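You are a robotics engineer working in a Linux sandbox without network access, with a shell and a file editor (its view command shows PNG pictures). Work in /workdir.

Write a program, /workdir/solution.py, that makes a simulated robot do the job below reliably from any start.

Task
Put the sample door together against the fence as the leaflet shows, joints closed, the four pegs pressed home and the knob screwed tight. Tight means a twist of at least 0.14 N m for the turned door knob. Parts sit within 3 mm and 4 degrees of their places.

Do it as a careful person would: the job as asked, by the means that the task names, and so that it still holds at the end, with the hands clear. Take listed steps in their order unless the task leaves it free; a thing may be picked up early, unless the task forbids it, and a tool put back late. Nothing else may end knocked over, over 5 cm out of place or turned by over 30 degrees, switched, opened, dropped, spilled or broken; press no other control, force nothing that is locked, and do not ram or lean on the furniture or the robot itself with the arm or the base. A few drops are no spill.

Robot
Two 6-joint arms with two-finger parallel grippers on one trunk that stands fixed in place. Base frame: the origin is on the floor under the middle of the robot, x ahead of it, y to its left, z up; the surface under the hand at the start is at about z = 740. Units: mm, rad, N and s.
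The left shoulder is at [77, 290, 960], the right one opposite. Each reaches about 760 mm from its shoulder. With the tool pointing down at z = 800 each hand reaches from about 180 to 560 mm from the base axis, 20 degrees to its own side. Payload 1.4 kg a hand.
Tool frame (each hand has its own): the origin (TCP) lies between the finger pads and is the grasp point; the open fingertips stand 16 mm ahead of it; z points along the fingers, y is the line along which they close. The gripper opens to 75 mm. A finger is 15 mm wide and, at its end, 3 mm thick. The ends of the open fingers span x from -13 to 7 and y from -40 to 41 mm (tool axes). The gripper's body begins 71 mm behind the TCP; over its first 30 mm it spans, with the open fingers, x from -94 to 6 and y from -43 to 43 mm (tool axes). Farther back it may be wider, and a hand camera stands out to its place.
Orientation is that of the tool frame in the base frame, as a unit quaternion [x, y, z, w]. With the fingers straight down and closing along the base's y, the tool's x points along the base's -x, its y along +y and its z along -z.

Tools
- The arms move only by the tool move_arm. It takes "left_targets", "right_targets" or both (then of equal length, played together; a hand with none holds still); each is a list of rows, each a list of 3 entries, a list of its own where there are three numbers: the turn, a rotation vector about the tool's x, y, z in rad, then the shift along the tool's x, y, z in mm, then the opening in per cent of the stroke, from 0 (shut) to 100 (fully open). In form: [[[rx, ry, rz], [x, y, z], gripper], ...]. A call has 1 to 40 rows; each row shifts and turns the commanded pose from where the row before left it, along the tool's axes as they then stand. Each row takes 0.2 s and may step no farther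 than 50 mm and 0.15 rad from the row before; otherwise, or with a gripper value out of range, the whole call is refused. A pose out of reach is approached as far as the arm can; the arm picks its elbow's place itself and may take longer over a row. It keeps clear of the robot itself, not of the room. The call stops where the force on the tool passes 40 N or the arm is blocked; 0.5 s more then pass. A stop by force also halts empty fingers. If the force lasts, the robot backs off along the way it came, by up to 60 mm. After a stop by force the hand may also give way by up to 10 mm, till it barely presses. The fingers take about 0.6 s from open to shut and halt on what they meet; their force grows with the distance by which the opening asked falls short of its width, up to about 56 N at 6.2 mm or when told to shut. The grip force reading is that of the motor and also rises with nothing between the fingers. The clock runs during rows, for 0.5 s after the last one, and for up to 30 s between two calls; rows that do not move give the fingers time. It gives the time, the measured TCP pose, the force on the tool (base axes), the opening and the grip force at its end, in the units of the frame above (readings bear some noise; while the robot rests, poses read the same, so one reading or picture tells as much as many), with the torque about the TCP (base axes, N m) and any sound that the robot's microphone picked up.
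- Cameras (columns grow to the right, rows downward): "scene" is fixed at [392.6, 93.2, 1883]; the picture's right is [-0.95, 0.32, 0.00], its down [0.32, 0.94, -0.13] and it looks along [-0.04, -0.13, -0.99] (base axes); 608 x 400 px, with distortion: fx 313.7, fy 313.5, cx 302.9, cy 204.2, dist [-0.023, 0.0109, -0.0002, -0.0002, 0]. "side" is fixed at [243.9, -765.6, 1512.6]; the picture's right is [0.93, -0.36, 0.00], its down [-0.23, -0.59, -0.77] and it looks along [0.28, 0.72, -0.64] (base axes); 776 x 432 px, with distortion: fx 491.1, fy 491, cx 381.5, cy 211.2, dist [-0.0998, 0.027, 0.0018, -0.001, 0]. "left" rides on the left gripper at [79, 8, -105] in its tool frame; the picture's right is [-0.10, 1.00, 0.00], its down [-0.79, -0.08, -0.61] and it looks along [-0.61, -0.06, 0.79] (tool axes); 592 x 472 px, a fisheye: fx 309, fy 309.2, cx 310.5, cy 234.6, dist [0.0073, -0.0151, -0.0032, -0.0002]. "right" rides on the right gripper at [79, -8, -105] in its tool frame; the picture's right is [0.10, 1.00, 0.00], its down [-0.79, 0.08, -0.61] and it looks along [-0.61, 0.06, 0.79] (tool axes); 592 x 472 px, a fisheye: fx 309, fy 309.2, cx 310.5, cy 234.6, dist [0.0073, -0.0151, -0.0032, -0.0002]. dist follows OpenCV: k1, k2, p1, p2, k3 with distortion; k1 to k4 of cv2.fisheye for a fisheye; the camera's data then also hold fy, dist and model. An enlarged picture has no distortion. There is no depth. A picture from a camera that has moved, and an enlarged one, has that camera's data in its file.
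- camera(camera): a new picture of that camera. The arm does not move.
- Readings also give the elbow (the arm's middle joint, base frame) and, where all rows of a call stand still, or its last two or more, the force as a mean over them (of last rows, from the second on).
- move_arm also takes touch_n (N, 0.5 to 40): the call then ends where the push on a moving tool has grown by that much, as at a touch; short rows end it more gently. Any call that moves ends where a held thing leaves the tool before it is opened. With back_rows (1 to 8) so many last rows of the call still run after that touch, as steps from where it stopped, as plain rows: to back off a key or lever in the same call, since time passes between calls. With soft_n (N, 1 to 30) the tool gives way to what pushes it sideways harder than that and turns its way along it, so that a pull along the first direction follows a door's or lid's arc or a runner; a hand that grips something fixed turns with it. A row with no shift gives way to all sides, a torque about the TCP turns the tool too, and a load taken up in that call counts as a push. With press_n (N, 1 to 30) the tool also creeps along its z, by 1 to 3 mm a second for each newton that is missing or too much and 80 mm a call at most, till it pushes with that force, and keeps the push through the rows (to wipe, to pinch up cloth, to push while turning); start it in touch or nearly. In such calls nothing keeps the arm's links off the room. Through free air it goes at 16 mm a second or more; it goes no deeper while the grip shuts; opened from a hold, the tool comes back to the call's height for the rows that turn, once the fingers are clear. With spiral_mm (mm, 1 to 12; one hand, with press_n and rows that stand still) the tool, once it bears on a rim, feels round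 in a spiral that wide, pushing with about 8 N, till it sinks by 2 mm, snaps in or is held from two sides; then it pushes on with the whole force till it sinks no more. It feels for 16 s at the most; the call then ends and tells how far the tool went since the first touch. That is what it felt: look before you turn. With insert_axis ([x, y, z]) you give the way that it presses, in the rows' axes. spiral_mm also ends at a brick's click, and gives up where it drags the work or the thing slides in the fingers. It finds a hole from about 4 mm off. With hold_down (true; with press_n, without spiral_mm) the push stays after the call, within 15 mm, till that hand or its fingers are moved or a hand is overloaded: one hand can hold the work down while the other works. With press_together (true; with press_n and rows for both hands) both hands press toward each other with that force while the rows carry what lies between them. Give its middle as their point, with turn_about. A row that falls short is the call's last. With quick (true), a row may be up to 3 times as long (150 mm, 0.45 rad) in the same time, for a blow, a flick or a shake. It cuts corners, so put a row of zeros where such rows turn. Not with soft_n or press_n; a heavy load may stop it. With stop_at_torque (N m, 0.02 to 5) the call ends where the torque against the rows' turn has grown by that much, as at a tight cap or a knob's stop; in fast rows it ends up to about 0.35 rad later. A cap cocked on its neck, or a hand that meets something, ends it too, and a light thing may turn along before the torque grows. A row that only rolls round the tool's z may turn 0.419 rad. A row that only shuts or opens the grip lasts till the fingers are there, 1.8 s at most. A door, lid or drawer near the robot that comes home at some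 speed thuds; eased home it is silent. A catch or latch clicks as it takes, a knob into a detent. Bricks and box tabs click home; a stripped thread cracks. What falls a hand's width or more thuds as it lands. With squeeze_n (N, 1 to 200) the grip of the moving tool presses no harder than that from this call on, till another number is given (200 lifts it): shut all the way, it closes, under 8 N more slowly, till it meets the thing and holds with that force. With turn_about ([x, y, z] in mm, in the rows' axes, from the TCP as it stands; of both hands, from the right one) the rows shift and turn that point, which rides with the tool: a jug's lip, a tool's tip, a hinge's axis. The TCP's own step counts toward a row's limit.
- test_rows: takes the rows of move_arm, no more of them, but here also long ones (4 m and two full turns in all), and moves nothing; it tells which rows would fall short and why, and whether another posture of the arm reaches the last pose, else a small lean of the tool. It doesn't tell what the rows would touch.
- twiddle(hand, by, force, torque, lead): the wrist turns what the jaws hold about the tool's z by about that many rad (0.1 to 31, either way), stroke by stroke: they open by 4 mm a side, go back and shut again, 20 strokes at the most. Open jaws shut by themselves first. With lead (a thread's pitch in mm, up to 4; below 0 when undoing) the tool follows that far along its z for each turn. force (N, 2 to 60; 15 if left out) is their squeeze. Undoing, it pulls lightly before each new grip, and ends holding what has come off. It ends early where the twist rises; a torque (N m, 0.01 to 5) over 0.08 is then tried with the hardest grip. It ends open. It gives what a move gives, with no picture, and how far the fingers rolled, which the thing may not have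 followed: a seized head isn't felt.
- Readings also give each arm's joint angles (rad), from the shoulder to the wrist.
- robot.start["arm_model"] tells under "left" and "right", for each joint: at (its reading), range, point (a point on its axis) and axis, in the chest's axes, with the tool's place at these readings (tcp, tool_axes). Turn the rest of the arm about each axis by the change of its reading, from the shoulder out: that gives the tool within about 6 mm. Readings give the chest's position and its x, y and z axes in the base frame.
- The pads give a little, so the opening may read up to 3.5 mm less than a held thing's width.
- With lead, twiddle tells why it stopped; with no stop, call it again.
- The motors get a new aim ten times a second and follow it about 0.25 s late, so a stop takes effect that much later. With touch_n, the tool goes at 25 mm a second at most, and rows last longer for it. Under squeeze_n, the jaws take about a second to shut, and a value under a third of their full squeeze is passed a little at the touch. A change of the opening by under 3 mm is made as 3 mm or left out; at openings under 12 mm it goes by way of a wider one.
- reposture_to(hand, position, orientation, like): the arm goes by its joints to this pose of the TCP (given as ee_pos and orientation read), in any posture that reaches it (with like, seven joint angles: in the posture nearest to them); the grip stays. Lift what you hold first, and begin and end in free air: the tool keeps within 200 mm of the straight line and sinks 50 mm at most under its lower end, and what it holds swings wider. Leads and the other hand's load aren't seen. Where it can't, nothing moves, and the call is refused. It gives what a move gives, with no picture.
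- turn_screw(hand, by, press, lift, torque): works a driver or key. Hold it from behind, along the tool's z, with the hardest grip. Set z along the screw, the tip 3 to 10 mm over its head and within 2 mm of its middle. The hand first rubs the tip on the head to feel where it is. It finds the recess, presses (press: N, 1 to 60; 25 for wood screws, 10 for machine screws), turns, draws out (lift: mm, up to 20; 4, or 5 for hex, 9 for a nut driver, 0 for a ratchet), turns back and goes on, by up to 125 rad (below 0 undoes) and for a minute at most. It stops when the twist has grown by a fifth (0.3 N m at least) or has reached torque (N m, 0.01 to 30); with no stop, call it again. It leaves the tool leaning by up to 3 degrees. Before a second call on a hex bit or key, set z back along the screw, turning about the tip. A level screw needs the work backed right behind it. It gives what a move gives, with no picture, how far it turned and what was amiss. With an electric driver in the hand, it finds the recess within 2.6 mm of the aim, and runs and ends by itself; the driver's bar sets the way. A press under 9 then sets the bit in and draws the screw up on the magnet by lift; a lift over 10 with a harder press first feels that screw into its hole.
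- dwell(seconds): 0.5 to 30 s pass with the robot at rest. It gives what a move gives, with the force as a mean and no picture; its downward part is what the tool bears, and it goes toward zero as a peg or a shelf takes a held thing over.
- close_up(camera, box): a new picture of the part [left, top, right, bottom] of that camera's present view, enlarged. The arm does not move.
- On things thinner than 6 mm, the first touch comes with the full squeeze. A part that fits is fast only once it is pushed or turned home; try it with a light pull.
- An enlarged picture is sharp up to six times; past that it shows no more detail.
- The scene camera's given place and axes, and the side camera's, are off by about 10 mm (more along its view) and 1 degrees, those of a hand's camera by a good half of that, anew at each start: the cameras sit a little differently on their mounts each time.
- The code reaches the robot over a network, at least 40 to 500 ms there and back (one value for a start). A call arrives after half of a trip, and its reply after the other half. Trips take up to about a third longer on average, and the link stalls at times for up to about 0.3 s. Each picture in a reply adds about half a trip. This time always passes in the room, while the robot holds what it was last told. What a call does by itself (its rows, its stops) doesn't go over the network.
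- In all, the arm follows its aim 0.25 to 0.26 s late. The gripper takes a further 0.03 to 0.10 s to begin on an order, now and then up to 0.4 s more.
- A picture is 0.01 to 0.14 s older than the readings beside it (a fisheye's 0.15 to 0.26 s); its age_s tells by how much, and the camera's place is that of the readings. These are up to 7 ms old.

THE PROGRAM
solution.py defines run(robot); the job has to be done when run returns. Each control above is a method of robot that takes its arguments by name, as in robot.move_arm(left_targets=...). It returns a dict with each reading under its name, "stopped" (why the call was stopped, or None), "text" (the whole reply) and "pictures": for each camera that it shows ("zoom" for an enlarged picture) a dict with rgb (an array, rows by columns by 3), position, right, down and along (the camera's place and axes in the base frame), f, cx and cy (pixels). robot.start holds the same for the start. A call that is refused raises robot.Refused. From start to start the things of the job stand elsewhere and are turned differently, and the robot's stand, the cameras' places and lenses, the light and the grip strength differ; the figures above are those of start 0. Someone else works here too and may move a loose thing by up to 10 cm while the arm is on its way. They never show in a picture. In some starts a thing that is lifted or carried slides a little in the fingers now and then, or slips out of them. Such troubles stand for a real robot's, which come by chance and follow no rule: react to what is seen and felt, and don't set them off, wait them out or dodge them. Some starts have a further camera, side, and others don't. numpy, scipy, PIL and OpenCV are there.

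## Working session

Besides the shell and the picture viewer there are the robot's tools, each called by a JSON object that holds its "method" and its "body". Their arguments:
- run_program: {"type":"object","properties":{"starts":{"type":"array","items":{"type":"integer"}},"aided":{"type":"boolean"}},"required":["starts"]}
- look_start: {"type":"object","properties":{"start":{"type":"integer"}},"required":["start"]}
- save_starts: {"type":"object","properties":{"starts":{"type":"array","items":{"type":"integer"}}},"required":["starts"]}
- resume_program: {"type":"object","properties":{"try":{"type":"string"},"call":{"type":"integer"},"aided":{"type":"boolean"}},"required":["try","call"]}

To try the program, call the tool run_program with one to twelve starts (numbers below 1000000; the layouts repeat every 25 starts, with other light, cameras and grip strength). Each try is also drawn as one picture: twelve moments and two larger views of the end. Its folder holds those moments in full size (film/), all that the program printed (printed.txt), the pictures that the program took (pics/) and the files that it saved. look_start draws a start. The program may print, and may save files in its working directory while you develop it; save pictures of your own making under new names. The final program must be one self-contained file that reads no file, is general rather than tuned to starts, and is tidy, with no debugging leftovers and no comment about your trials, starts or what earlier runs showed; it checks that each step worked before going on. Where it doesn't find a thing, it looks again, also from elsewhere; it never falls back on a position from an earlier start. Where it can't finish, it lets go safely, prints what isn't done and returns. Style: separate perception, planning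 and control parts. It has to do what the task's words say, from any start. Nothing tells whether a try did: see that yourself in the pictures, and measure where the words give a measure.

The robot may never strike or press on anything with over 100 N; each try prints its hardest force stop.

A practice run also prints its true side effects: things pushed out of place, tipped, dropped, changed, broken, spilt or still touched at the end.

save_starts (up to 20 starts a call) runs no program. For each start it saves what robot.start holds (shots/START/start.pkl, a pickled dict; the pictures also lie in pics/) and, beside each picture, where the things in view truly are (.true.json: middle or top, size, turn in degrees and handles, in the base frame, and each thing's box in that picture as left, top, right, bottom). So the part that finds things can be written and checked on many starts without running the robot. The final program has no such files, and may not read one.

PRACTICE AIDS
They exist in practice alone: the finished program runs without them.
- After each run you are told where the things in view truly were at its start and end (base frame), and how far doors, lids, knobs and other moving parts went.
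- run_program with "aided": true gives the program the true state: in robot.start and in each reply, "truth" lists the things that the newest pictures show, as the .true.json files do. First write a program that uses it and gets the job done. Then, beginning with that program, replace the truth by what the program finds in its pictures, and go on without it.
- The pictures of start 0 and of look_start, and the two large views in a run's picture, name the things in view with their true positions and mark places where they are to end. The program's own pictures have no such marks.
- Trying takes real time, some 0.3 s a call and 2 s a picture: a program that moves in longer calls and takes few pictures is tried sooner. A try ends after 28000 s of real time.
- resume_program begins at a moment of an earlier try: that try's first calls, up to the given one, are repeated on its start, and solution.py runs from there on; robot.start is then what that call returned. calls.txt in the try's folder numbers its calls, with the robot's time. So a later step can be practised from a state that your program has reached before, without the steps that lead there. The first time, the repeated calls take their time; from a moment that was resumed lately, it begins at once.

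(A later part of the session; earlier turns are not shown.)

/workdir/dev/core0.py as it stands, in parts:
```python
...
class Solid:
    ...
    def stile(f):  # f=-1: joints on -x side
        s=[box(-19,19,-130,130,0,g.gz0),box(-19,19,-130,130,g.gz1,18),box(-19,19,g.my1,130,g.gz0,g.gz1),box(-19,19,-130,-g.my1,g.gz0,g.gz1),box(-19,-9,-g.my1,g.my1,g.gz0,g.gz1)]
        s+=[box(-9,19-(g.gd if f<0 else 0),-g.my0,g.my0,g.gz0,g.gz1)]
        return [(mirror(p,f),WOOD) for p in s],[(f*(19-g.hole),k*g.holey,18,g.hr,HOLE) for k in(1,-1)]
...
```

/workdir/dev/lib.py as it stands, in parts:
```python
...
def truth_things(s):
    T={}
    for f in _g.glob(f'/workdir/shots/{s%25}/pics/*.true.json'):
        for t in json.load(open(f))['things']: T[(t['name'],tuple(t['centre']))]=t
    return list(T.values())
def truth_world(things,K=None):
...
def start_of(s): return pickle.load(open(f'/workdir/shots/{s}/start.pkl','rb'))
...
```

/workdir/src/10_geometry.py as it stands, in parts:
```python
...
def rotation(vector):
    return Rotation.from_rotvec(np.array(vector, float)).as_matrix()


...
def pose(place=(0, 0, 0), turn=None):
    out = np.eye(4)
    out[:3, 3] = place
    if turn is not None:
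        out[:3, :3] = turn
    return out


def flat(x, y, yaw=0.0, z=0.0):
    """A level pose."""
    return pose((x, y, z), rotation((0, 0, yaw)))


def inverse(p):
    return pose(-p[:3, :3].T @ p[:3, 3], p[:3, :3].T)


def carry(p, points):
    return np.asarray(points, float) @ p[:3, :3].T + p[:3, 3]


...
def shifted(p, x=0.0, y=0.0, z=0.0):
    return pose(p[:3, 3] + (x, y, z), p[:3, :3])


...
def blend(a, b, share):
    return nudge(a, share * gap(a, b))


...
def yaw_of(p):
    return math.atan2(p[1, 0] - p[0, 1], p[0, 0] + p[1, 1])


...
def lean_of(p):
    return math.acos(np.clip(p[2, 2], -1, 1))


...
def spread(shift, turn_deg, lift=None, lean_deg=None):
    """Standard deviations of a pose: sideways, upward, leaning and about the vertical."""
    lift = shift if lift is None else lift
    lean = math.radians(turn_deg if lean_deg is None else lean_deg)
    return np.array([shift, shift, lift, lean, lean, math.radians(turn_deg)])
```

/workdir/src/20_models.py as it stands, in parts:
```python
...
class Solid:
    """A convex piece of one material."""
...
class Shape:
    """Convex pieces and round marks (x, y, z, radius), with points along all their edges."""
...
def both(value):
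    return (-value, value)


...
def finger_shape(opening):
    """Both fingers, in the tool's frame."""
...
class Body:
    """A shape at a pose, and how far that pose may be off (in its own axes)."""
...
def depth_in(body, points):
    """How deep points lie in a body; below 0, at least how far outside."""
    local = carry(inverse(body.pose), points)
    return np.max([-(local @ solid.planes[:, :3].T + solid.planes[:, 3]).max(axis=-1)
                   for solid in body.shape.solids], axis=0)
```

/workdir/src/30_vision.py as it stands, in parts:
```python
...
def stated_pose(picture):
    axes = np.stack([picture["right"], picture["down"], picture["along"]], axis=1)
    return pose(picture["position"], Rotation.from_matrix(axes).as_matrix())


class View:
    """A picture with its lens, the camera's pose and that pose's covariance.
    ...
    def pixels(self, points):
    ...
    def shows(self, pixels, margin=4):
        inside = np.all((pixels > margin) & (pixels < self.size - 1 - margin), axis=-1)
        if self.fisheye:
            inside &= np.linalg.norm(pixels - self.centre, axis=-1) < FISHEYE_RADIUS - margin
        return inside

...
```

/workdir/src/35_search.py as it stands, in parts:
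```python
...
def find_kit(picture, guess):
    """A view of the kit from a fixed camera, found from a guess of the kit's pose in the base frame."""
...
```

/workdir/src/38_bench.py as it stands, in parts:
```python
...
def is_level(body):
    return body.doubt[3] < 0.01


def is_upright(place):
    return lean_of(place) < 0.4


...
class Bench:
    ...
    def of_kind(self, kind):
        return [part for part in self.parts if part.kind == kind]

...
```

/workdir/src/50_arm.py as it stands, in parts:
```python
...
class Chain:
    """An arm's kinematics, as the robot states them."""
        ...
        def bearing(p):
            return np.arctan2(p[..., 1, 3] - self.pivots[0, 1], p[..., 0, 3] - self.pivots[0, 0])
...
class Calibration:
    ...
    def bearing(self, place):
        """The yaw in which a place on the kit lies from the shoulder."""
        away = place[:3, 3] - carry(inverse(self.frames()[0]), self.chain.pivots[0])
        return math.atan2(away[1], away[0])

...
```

View /workdir/start0/pics/000_side.png

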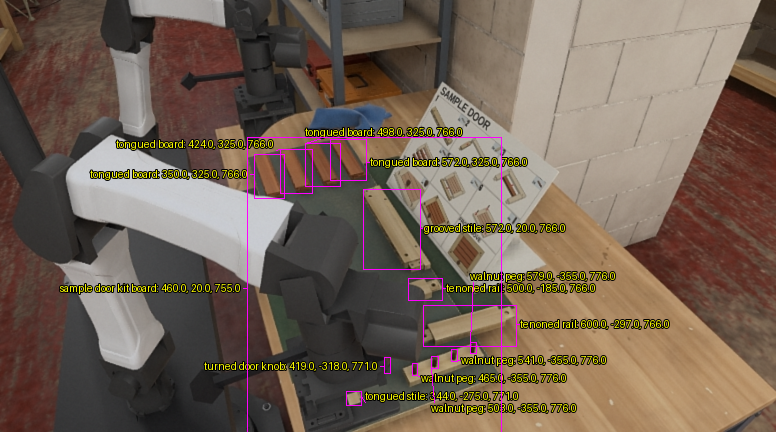

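```bash
cd /workdir; ls runs | tail -30; ls runs/024* | head -30; cat /tmp/a.py; head -60 truth.txt; nproc; free -g
```

```text
004_start0
005_start11
006_start11
007_start11
007_start36
008_start11
009_start11
011_start12
012_start1
012_start13
012_start15
012_start5
012_start6
012_start8
013_start11
014_start11
015_start11
016_start11
017_start11
018_start11
019_start11
020_start9
021_start14
021_start3
021_start9
022_start14
022_start3
022_start9
023_start3
024_start14
calls.txt
cp_knob_on.pkl
cp_knob_turned.pkl
film
film.png
log.txt
pics
printed.txt
raw.pkl
solution.py
v012.jpg
v013.jpg
v014.jpg
v015.jpg
v016.jpg
v017.jpg
v018.jpg
v019.jpg
import sys; sys.path.insert(0,'/workdir/dev')
from harness import *
class R: pass
for s in range(25):
    r=R(); r.start=start_of(s); w=Worker(r); K,B=truth_world(truth_things(s)); out=''
    for a in w.arms:
        a.calibration=Calibration(a.chain,K); side=1 if a.side=='left' else -1
        if s==0: print(a.chain.place(PARKED)[:3,3],a.chain.axes.round(1).tolist(),a.chain.low,a.chain.high)
        out+=v(a.calibration.margins(np.array([pointing(x,side*y,z,side*yaw,tilt) for x, y, z, yaw, tilt in ((-40, 90, 130, 0, 0.3), (-90, 130, 100, -1.2, 0.2), (-20, 250, 90, 0, 0.3))])),2)
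    t=time.time()
    rails=sorted([b for b in B if b.kind=='rail'],key=lambda b:-b.pose[1,3]); boards=sorted([b for b in B if b.kind=='board'],key=lambda b:b.pose[0,3]); st=[b for b in B if b.kind=='tongued stile']
    for p,goals in [(rails[0],[flat(-11,-111),flat(21,-111)]),(rails[-1],[flat(-11,111,np.pi),flat(21,111,np.pi)])]+[(b,[flat(-103,0)]) for b in boards]+[(b,[flat(-100,0)]) for b in st]:
        B.remove(p); way=best_way(w.arms,flat_grips(p.kind),[p.pose,*goals],B)
        if way: out+=f' {way[0].side[0]}{ts(way[1].tool).split()[-1][:-3]}'
        else:
            so=stopover(w.arms,p,goals,B); out+=' X' if so is None else ' S'+v([*so[:2,3],yaw_of(so)*57.3],0)
    print(s,v(K[:2,3],0),out,'%.0fs'%(time.time()-t))
== start 0 ['scene', 'right', 'left', 'side'] [300.9, 139.0, 1011.0] [267.0, -460.0, 973.2] [-0.1, -0.2, 960.1]
    grooved stile [572.0, 20.0, 766.0] [260.0, 38.0, 18.0] -90.0 0 [757.0, 775.0] 
    sample door kit board [460.0, 20.0, 755.0] [860.0, 295.0, 31.0] -90.0 0 [740.0, 771.0] 
    tenoned rail [500.0, -185.0, 766.0] [38.0, 198.0, 18.0] -90.0 0 [757.0, 775.0] 
    tenoned rail [600.0, -297.0, 766.0] [38.0, 198.0, 18.0] -94.0 0 [757.0, 775.0] 
    tongued board [350.0, 325.0, 766.0] [193.0, 41.0, 18.0] -90.0 0 [757.0, 775.0] 
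    tongued board [424.0, 325.0, 766.0] [193.0, 41.0, 18.0] -90.0 0 [757.0, 775.0] 
    tongued board [498.0, 325.0, 766.0] [193.0, 41.0, 18.0] -90.0 0 [757.0, 775.0] 
    tongued board [572.0, 325.0, 766.0] [193.0, 41.0, 18.0] -90.0 0 [757.0, 775.0] 
    tongued stile [344.0, -275.0, 771.0] [260.0, 43.0, 29.0] 90.0 0 [757.0, 786.0] 
    turned door knob [419.0, -318.0, 771.0] [31.0, 31.0, 28.0] 63.0 0 [757.0, 785.0] 
    walnut peg [465.0, -355.0, 776.0] [8.0, 8.0, 35.0] 0.0 0 [759.0, 794.0] 
    walnut peg [503.0, -355.0, 776.0] [8.0, 8.0, 35.0] 0.0 0 [759.0, 794.0] 
    walnut peg [541.0, -355.0, 776.0] [8.0, 8.0, 35.0] 0.0 0 [759.0, 794.0] 
    walnut peg [579.0, -355.0, 776.0] [8.0, 8.0, 35.0] 0.0 0 [759.0, 794.0] 
== start 1 ['scene', 'right', 'left', 'side'] [295.2, 145.3, 1028.1] [270.3, -453.0, 972.2] [0.1, -0.1, 960.0]
    grooved stile [572.0, 20.0, 766.0] [260.0, 38.0, 18.0] -90.0 0 [757.0, 775.0] 
    sample door kit board [460.0, 20.0, 755.0] [860.0, 295.0, 31.0] -90.0 0 [740.0, 771.0] 
    tenoned rail [500.0, -260.0, 766.0] [38.0, 198.0, 18.0] -90.0 0 [757.0, 775.0] 
    tenoned rail [500.0, -185.0, 766.0] [38.0, 198.0, 18.0] -90.0 0 [757.0, 775.0] 
    tongued board [288.0, 405.0, 755.0] [193.0, 41.0, 18.0] 83.0 33 [736.0, 774.0] 
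    tongued board [424.0, 325.0, 766.0] [193.0, 41.0, 18.0] -90.0 0 [757.0, 775.0] 
    tongued board [498.0, 325.0, 766.0] [193.0, 41.0, 18.0] -90.0 0 [757.0, 775.0] 
    tongued board [572.0, 325.0, 766.0] [193.0, 41.0, 18.0] -90.0 0 [757.0, 775.0] 
    tongued stile [344.0, -275.0, 771.0] [260.0, 43.0, 29.0] 90.0 0 [757.0, 786.0] 
    turned door knob [447.0, -310.0, 771.0] [31.0, 31.0, 28.0] 170.0 0 [757.0, 785.0] 
    walnut peg [465.0, -355.0, 776.0] [8.0, 8.0, 35.0] 0.0 0 [759.0, 794.0] 
    walnut peg [503.0, -355.0, 776.0] [8.0, 8.0, 35.0] 0.0 0 [759.0, 794.0] 
    walnut peg [541.0, -355.0, 776.0] [8.0, 8.0, 35.0] 0.0 0 [759.0, 794.0] 
    walnut peg [579.0, -355.0, 776.0] [8.0, 8.0, 35.0] 0.0 0 [759.0, 794.0] 
== start 2 ['scene', 'right', 'left', 'side'] [308.3, 120.9, 974.9] [248.2, -481.0, 971.9] [-0.0, 0.1, 959.9]
    grooved stile [622.0, -30.0, 766.0] [260.0, 38.0, 18.0] -90.0 0 [757.0, 775.0] 
    sample door kit board [510.0, -30.0, 755.0] [860.0, 295.0, 31.0] -90.0 0 [740.0, 771.0] 
    tenoned rail [550.0, -310.0, 766.0] [38.0, 198.0, 18.0] -90.0 0 [757.0, 775.0] 
    tenoned rail [550.0, -235.0, 766.0] [38.0, 198.0, 18.0] -90.0 0 [757.0, 775.0] 
    tongued board [391.0, 231.0, 766.0] [193.0, 41.0, 18.0] -82.0 0 [757.0, 775.0] 
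    tongued board [474.0, 275.0, 766.0] [193.0, 41.0, 18.0] -90.0 0 [757.0, 775.0] 
    tongued board [548.0, 275.0, 766.0] [193.0, 41.0, 18.0] -90.0 0 [757.0, 775.0] 
    tongued board [622.0, 275.0, 766.0] [193.0, 41.0, 18.0] -90.0 0 [757.0, 775.0] 
    tongued stile [364.0, -322.0, 771.0] [260.0, 43.0, 29.0] -94.0 0 [757.0, 786.0] 
    turned door knob [431.0, -370.0, 771.0] [31.0, 31.0, 28.0] -124.0 0 [757.0, 785.0] 
    walnut peg [515.0, -405.0, 776.0] [8.0, 8.0, 35.0] 0.0 0 [759.0, 794.0] 
    walnut peg [553.0, -405.0, 776.0] [8.0, 8.0, 35.0] 0.0 0 [759.0, 794.0] 
    walnut peg [591.0, -405.0, 776.0] [8.0, 8.0, 35.0] 0.0 0 [759.0, 794.0] 
    walnut peg [629.0, -405.0, 776.0] [8.0, 8.0, 35.0] 0.0 0 [759.0, 794.0] 
== start 3 ['scene', 'right', 'left', 'side'] [297.7, 146.4, 974.9] [264.8, -462.1, 1019.1] [0.2, 0.0, 959.9]
    grooved stile [622.0, 20.0, 766.0] [260.0, 38.0, 18.0] -90.0 0 [757.0, 775.0] 
    sample door kit board [510.0, 20.0, 755.0] [860.0, 295.0, 31.0] -90.0 0 [740.0, 771.0] 
    tenoned rail [550.0, -260.0, 766.0] [38.0, 198.0, 18.0] -90.0 0 [757.0, 775.0] 
    tenoned rail [550.0, -185.0, 766.0] [38.0, 198.0, 18.0] -90.0 0 [757.0, 775.0] 
    tongued board [381.0, 306.0, 766.0] [193.0, 41.0, 18.0] 117.0 0 [757.0, 775.0] 
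    tongued board [479.0, 373.0, 766.0] [193.0, 41.0, 18.0] -90.0 0 [757.0, 775.0] 
    tongued board [548.0, 325.0, 766.0] [193.0, 41.0, 18.0] -90.0 0 [757.0, 775.0] 
    tongued board [622.0, 325.0, 766.0] [193.0, 41.0, 18.0] -90.0 0 [757.0, 775.0] 
    tongued stile [375.0, -282.0, 771.0] [260.0, 43.0, 29.0] 88.0 0 [757.0, 786.0] 
    turned door knob [446.0, -312.0, 771.0] [31.0, 31.0, 28.0] -101.0 0 [757.0, 785.0] 
    walnut peg [515.0, -355.0, 776.0] [8.0, 8.0, 35.0] 0.0 0 [759.0, 794.0] 
    walnut peg [553.0, -355.0, 776.0] [8.0, 8.0, 35.0] 0.0 0 [759.0, 794.0] 
    walnut peg [591.0, -355.0, 776.0] [8.0, 8.0, 35.0] 0.0 0 [759.0, 794.0] 
    walnut peg [629.0, -355.0, 776.0] [8.0, 8.0, 35.0] 0.0 0 [759.0, 794.0] 
2
               total        used        free      shared  buff/cache   available
Mem:               3           0           3           0           0           3
Swap:              0           0           0
```

```bash
cd /workdir; cat > /tmp/b.py <<'E'
import sys; sys.path.insert(0,'/workdir/dev')
from harness import *
tiles=[]
for s in (0,3,9,15):
    st=start_of(s); K,B=truth_world(truth_things(s))
    row=[]
    for cam in ('scene','side'):
        if cam not in st['pictures']: row.append(np.zeros((400,500,3),np.uint8)); continue
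        p=st['pictures'][cam]; vw=find_kit(p,K) if cam=='scene' else View(p,inverse(K)@stated_pose(p),None)
        c=vw.pixels(np.array([200,0,80.])); h=(90,72) if cam=='scene' else (150,120)
        x0,y0=int(c[0]-h[0]),int(c[1]-h[1]); sc=250/h[0]
        im=cv2.warpAffine(vw.rgb[...,::-1].astype(np.uint8),np.array([[sc,0,-x0*sc],[0,sc,-y0*sc]]),(500,400),flags=cv2.INTER_CUBIC)
        for P in ([(160,-150,-17),(160,150,-17),(270,150,200),(270,-150,200)],[(147.5,-430,0),(147.5,430,0)]):
            u=(vw.pixels(np.array(P,float))-(x0,y0))*sc; cv2.polylines(im,[u.astype(np.int32)],True,(255,0,255),1)
        row.append(im)
    tiles.append(np.vstack(row))
cv2.imwrite('/tmp/b.png',np.hstack(tiles))
c=Chain(start_of(0),'right'); print(c.low,c.high)
E
python3 /tmp/b.py
```

```text
[-2.58 -1.54  0.5  -1.54  0.03 -2.06] [3.02 2.06 3.05 1.54 3.11 2.06]
```

View /tmp/b.png

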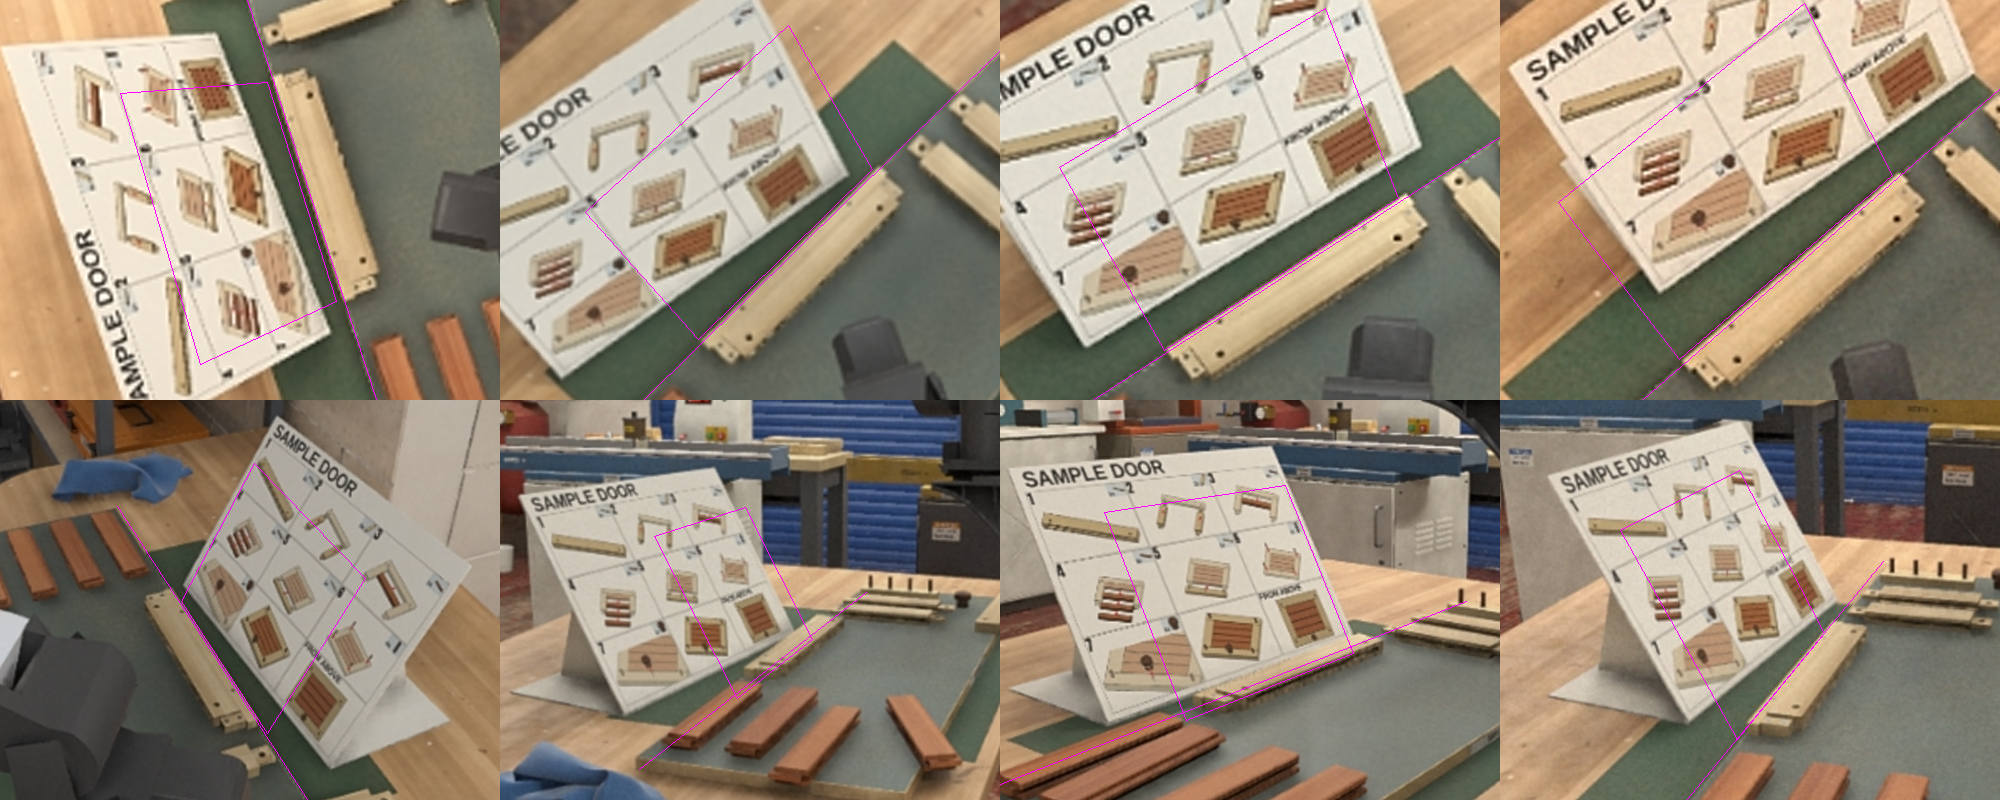

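```bash
cd /workdir; cat > src/40_planning.py <<'E'

# ----------------------------------------------------------------------------
# Planning: grips
# ----------------------------------------------------------------------------

DOWN = np.diag([-1.0, 1.0, -1.0])
FINGERTIP = 16.0
STROKE = 75.0
TRAVEL_HEIGHT = 50.0
FINGER_ROOM = 8.0
JOINT_ROOM = 0.06
HAND_CORNERS = np.array(box((-94, 6), both(43), (-71, -101)) + box((60, 100), both(30), (-90, -125)), float)


def pointing(x, y, z, yaw, tilt):
    """A tool pose with the fingertips over (x, y) and z above the ground, swung forward by tilt."""
    turn = rotation((0, 0, yaw)) @ rotation((0, -tilt, 0)) @ DOWN
    return pose((x, y, z + 6.5 * abs(math.sin(tilt))), turn) @ pose((0, 0, -FINGERTIP))


def raised(place, height):
    return shifted(place, z=height)


def levelled(place):
    """A flat part's pose, tipped level about its middle."""
    middle = carry(place, (0, 0, THICKNESS / 2))
    return flat(*middle[:2], yaw_of(place), middle[2] - THICKNESS / 2)


class Grip:
    """A way to hold or push a part: the tool's pose in the part's frame, the opening to come with and a cost."""

    def __init__(self, tool, width, cost, room=FINGER_ROOM):
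        self.tool = tool
        self.width = width
        self.opening = width + 2 * room
        self.cost = cost


@functools.lru_cache(maxsize=None)
def flat_grips(kind, offsets=(0, -25, 25, -50, 50), tilts=(0, 10, 20, 30, 40), height=3, room=FINGER_ROOM):
    """Grips across a flat part, along its length and with the hand leaning along it."""
    shape = SHAPES[kind]
    size = shape.high - shape.low
    along = 0.0 if size[0] > size[1] else math.pi / 2
    return [Grip(flat(*shape.middle[:2], yaw) @ pointing(offset + 7 * math.tan(tilt), 0, height, 0, tilt),
                 size[:2].min(), (offset / 45) ** 2 + 2 * (tilt - 0.1) ** 2 + (height - 3 + FINGER_ROOM - room) / 3, room)
            for yaw, offset, tilt in itertools.product((along, along + math.pi), offsets, np.radians(tilts))]


def awkward_grips(part):
    """Shallow and narrow grips for a flat part that is hemmed in, rolled with it if it leans."""
    tipped = inverse(levelled(part.pose)) @ part.pose
    grips = []
    for share in (0,) if is_level(part) else (0, 0.5, 1):
        for height, room in itertools.product((3, 6, 9), (8, 5, 3.5)):
            for grip in flat_grips(part.kind, (0, -35, 35, -65, 65), (0, 20, 35), height, room):
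                tool = blend(pose((0, 0, 9)), tipped @ pose((0, 0, 9)), share) @ pose((0, 0, -9)) @ grip.tool
                section = carry(inverse(tool) @ tipped, part.shape.points)
                section = section[np.abs(section[:, 0]) < 12]
                across = section[section[:, 2] < FINGERTIP - 2, 1]
                if len(across) and np.ptp(across) > np.ptp(section[:, 1]) - 6:
                    centred = tool @ pose((0, (section[:, 1].max() + section[:, 1].min()) / 2, 0))
                    grips.append(Grip(centred, np.ptp(section[:, 1]), grip.cost + 2 * lean_of(tipped) * (1 - share), room))
    return grips


@functools.lru_cache(maxsize=None)
def round_grips(kind, tilts):
    """Grips on the top of a peg, which leave its foot free to enter a hole, or round the head of the knob."""
    grips = []
    for yaw, tilt in itertools.product(np.radians((0, -30, 30, -60, 60, -90, 90)), np.radians(tilts)):
        if kind == "peg":
            tool, width = pointing(2.3 - 6.1 * math.cos(tilt), 0, 21, 0, tilt), 8
        else:
            tool, width = pointing(8.5 * math.sin(tilt), 0, 20.5 - 8.5 * math.cos(tilt) - 6.5 * math.sin(tilt), 0, tilt), 31
        grips.append(Grip(flat(0, 0, yaw) @ tool, width, yaw ** 2 + tilt ** 2))
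    return grips


def usual_grips(kind):
    return flat_grips(kind) if kind in FLAT_PARTS else round_grips(kind, (0, 10, 20, 28, 35))


@functools.lru_cache(maxsize=None)
def pushers(kind, side):
    """Ways to set the fingers against a flat part's +x or -x side: nearly shut on a rail's tenon, else wide open."""
    part = Body(kind, np.eye(4))
    aside, opening, tilts = (1, 12.0, (28, 35, 42)) if kind == "rail" else (0, STROKE, (15, 25, 32, 40))
    grips = []
    for yaw, tilt in itertools.product((0, math.pi), np.radians(tilts)):
        tool = pointing(side * (part.shape.high[0] + 30), aside, 4.5, yaw, tilt)
        fingers = carry(tool, finger_shape(opening).points)
        fingers = fingers[fingers[:, 2] < THICKNESS]
        way = next(way for way in np.arange(0, 60, 0.25) if depth_in(part, fingers - (side * way, 0, 0)).max() > 0)
        grips.append(Grip(shifted(tool, x=-side * way), opening, 3 * (tilt - 0.55) ** 2, room=0))
    return grips


@functools.lru_cache(maxsize=None)
def tenon_grips(side):
    """Ways to take the tenon at a rail's +x or -x end between the fingertips."""
    return [Grip(pointing(side * 91, 1, 4, math.pi * (side > 0), tilt), 24, 3 * (tilt - 0.45) ** 2, room=7)
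            for tilt in np.radians((20, 27, 35))]


# ----------------------------------------------------------------------------
# Planning: which hand, which grip and by way of where
# ----------------------------------------------------------------------------

LANE = Body("lane", np.eye(4), shape=Shape([Solid(box((-165, FENCE_X), both(142), (-20, 40)), UNKNOWN)], step=500))


def room(points, bodies):
    """At least how far points lie from all these bodies."""
    centre = points.mean(axis=0)
    reach = np.linalg.norm(points - centre, axis=1).max() + 15
    near = [body for body in bodies
            if np.linalg.norm(body.middle - centre) < reach + np.linalg.norm(body.shape.high - body.shape.low) / 2]
    return min([15.0, points[:, 2].min() + KIT_HEIGHT] + [-depth_in(body, points).max() for body in near])


def outline_of(kind, place):
    """Points round a part, at a height where they meet the other things on the mat."""
    return carry(place, SHAPES[kind].points[::5] * (1, 1, 0) + (0, 0, 13.5))


def hand_fits(tool, opening, bodies):
    fingers = carry(tool, finger_shape(float(round(opening))).points[::3])
    return room(fingers, bodies) > 1.5 and room(carry(tool, HAND_CORNERS), bodies) > 10


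def grip_frame(arm, kind, place):
    """The frame that a part's grips are given in: level for a flat part, facing the arm for a round one that stands."""
    if kind in FLAT_PARTS:
        return levelled(place)
    return flat(*place[:2, 3], arm.calibration.bearing(place), place[2, 3]) if is_upright(place) else place


def strain(arm, kind, grips, places):
    """For each grip and place, a cost that grows as the joints near their ends, there or above it."""
    tools = np.array([grip_frame(arm, kind, place) for place in places]) @ np.array([grip.tool for grip in grips])[:, None]
    high = tools.copy()
    high[..., 2, 3] += TRAVEL_HEIGHT
    margins = arm.calibration.margins(np.array([tools, high]).reshape(-1, 4, 4)).reshape(2, *tools.shape[:2]).min(axis=0)
    costs = np.where(margins > JOINT_ROOM, 0.1 / np.maximum(margins, JOINT_ROOM) ** 1.3, np.inf)
    return costs + np.array([[grip.cost] for grip in grips])


class Planner:
    """Chooses hands, grips and places for what the bench shows."""

    def __init__(self, arms, bench):
        self.arms = arms
        self.bench = bench

    def way(self, part, grips, places, arms=None):
        """The arm and grip that serve best at all these poses of a part, with room for the fingers; None if none does."""
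        bodies = self.bench.others(part)
        rated = [(cost, arm, grip) for arm in (arms or self.arms) if grips
                 for cost, grip in zip(strain(arm, part.kind, grips, places).max(axis=1), grips) if cost < np.inf]
        for _, arm, grip in sorted(rated, key=lambda option: option[0]):
            if all(hand_fits(grip_frame(arm, part.kind, place) @ grip.tool, grip.opening, bodies) for place in places):
                return arm, grip
        return None

    def free_places(self, part, aside):
        """Poses in which a part lies well on the mat with room all round it; aside means out of the door's way."""
        bodies = self.bench.others(part) + [LANE] * aside
        yaws = np.radians((0, 90, 180, 270) if part.kind in FLAT_PARTS else (0,))
        places = []
        for x, y, yaw in itertools.product(range(-120, 101, 20), range(-390, 391, 30), yaws):
            points = outline_of(part.kind, flat(x, y, yaw))
            if np.all(np.abs(points[:, :2]) < KIT_HALF - 4) and room(points, bodies) > 13:
                places.append(flat(x, y, yaw))
        return places

    def leg(self, kind, arms, grips, ends, places):
        """For each place, the least cost of carrying a part between it and the ends in one grip."""
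        costs = [np.full(len(places), np.inf)]
        for arm in arms:
            at_ends = strain(arm, kind, grips, ends).max(axis=1)
            best = [index for index in np.argsort(at_ends)[:14] if at_ends[index] < np.inf]
            if best:
                costs += list(np.maximum(strain(arm, kind, [grips[index] for index in best], places), at_ends[best, None]))
        return np.min(costs, axis=0) + [np.linalg.norm(place[:3, 3] - ends[0][:3, 3]) / 600 for place in places]

    def stopover(self, part, arms, grips, goal, aside=False):
        """Where to set a part down so that it can go on to its goal: the arm, the grip and the place; None if nowhere."""
        places = self.free_places(part, aside)
        if not places:
            return None
        onward = self.leg(part.kind, self.arms, goal.grips, goal.places, places)
        total = self.leg(part.kind, arms, grips, [part.pose], places) + np.minimum(onward, 50)
        for index in np.argsort(total)[:15]:
            way = self.way(part, grips, [part.pose, places[index]], arms) if total[index] < np.inf else None
            if way:
                return *way, places[index]
        return None

    def fetch(self, part, goal, aside=False):
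        """How to pick a part up: the arm, the grip and whether that grip serves at the goal; None if it can't be done."""
        if is_level(part):
            way = None if aside else self.way(part, goal.grips, [part.pose, *goal.places])
            if way:
                return *way, True
            way = self.stopover(part, self.arms, usual_grips(part.kind), goal, aside)
            if way:
                return *way[:2], False
        way = self.way(part, awkward_grips(part) if part.kind in FLAT_PARTS else [], [part.pose])
        return way and (*way, False)

    def drag(self, part, goal):
        """Where to draw a board or stile that lies out of reach: its side to draw by and the place; None if nowhere."""
        side = 1 if part.pose[0, 0] > 0 else -1
        best = None
        for distance in range(20, 141, 20):
            place = part.pose @ flat(-side * distance, 0)
            points = outline_of(part.kind, place)
            if room(points, self.bench.others(part)) < 6 or points[:, 0].min() < -KIT_HALF[0]:
                break
            if self.way(part, flat_grips(part.kind), [place]):
                best = side, place
                if self.way(part, flat_grips(part.kind, tilts=(0, 10, 20, 30)), [shifted(place, x=20), *goal.places]):
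                    break
        return best


# ----------------------------------------------------------------------------
# Planning: the door
# ----------------------------------------------------------------------------

class Goal:
    """The poses in which a part has to be held, and the grips that will do for that."""

    def __init__(self, places, grips):
        self.places = places
        self.grips = grips


class Slot:
    """Where a flat part belongs. It is set down at the entry and pushed along x; at the mouth it meets the frame."""

    def __init__(self, name, kind, place, entry, mouth):
        self.name = name
        self.kind = kind
        self.place = place
        self.entry = shifted(place, x=entry - place[0, 3])
        self.mouth = mouth
        self.rear = -1 if place[0, 0] > 0 else 1
        self.goal = Goal([self.entry], flat_grips(kind))

    def lacking(self, part):
        """How far a part is short of its place."""
        return self.place[0, 3] - part.pose[0, 3]

    def has_on_track(self, part):
        off = gap(self.place, part.pose)
        return (part.kind == self.kind and is_level(part) and np.all(np.abs(off[1:]) < spread(10, 8, 3)[1:])
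                and self.entry[0, 3] - 15 < part.pose[0, 3] < self.place[0, 3] + 6)


SLOTS = [Slot("the grooved stile", "grooved stile", flat(112, 0), 76, 84),
         Slot("the right rail", "rail", flat(21, -111), -11, -3),
         Slot("the left rail", "rail", flat(21, 111, math.pi), -11, -3),
         *(Slot(f"board {number + 1}", "board", flat(75 - 36 * number, 0), -103, -62) for number in range(4)),
         Slot("the tongued stile", "tongued stile", flat(-70, 0), -103, -93)]
GROOVED, RAILS, BOARDS, TONGUED = SLOTS[0], SLOTS[1:3], SLOTS[3:7], SLOTS[7]
HOLES = [(slot, side) for slot in (GROOVED, TONGUED) for side in both(1)]


class Door:
    """Tells from the bench how far the door has got."""

    def __init__(self, bench):
        self.bench = bench

    def filled(self):
        """The part in each slot, or on its way in, up to the first empty slot."""
        parts = {}
        for slot in SLOTS:
            found = [part for part in self.bench.parts if slot.has_on_track(part) and part not in parts.values()]
            if not found:
                break
            parts[slot] = min(found, key=slot.lacking)
        return parts

    def loose(self):
        placed = [*self.filled().values(), *self.bench.fastened]
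        return [part for part in self.bench.parts if part not in placed]

    def strays(self):
        """Loose parts that are in the door's way, or that lean on another part. The highest come first."""
        def leaning(part):
            others = self.bench.others(part, self.bench.kit)
            return not is_level(part) and room(carry(part.pose, part.shape.points), others) < 2 < part.middle[2] - 9
        found = [part for part in self.loose() if leaning(part) or depth_in(LANE, carry(part.pose, part.shape.points)).max() > 0]
        return sorted(found, key=lambda part: -part.middle[2])

    def tenon(self, slot, part, end):
        """The middle of the tip of a rail's front (1) or rear (-1) tenon."""
        return carry(part.pose, (-end * slot.rear * 99, 1, THICKNESS / 2))

    def middle_line(self, slot):
        """The y along which a slot's part has to come in."""
        parts = self.filled()
        if slot in RAILS and GROOVED in parts:
            return slot.place[1, 3] + parts[GROOVED].pose[1, 3]
        if slot is not GROOVED and all(rail in parts for rail in RAILS):
            return np.mean([self.tenon(rail, parts[rail], -1)[1] for rail in RAILS])
        return slot.place[1, 3]

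    def entry(self, slot):
        return shifted(slot.entry, y=self.middle_line(slot) - slot.entry[1, 3])

    def hole(self, slot, side, stile=None):
        """The top of a peg's hole, in a stile that is in its place unless it is given."""
        inset = HOLE_INSET if slot is TONGUED else -HOLE_INSET
        return pose(carry(stile.pose if stile else slot.place, (inset, side * HOLE_Y, THICKNESS)))

    def stud(self, stile=None):
        return pose(carry(stile.pose if stile else TONGUED.place, (0, 0, STUD_TOP)))

    def standing_at(self, kind, place):
        """The peg that stands in a hole, or the knob on the stud; None if there is none."""
        for part in self.bench.of_kind(kind):
            off = part.pose[:3, 3] - place[:3, 3]
            if is_upright(part.pose) and np.linalg.norm(off[:2]) < 6 and off[2] < -2:
                return part
        return None
E
```

```text
(no output)
```

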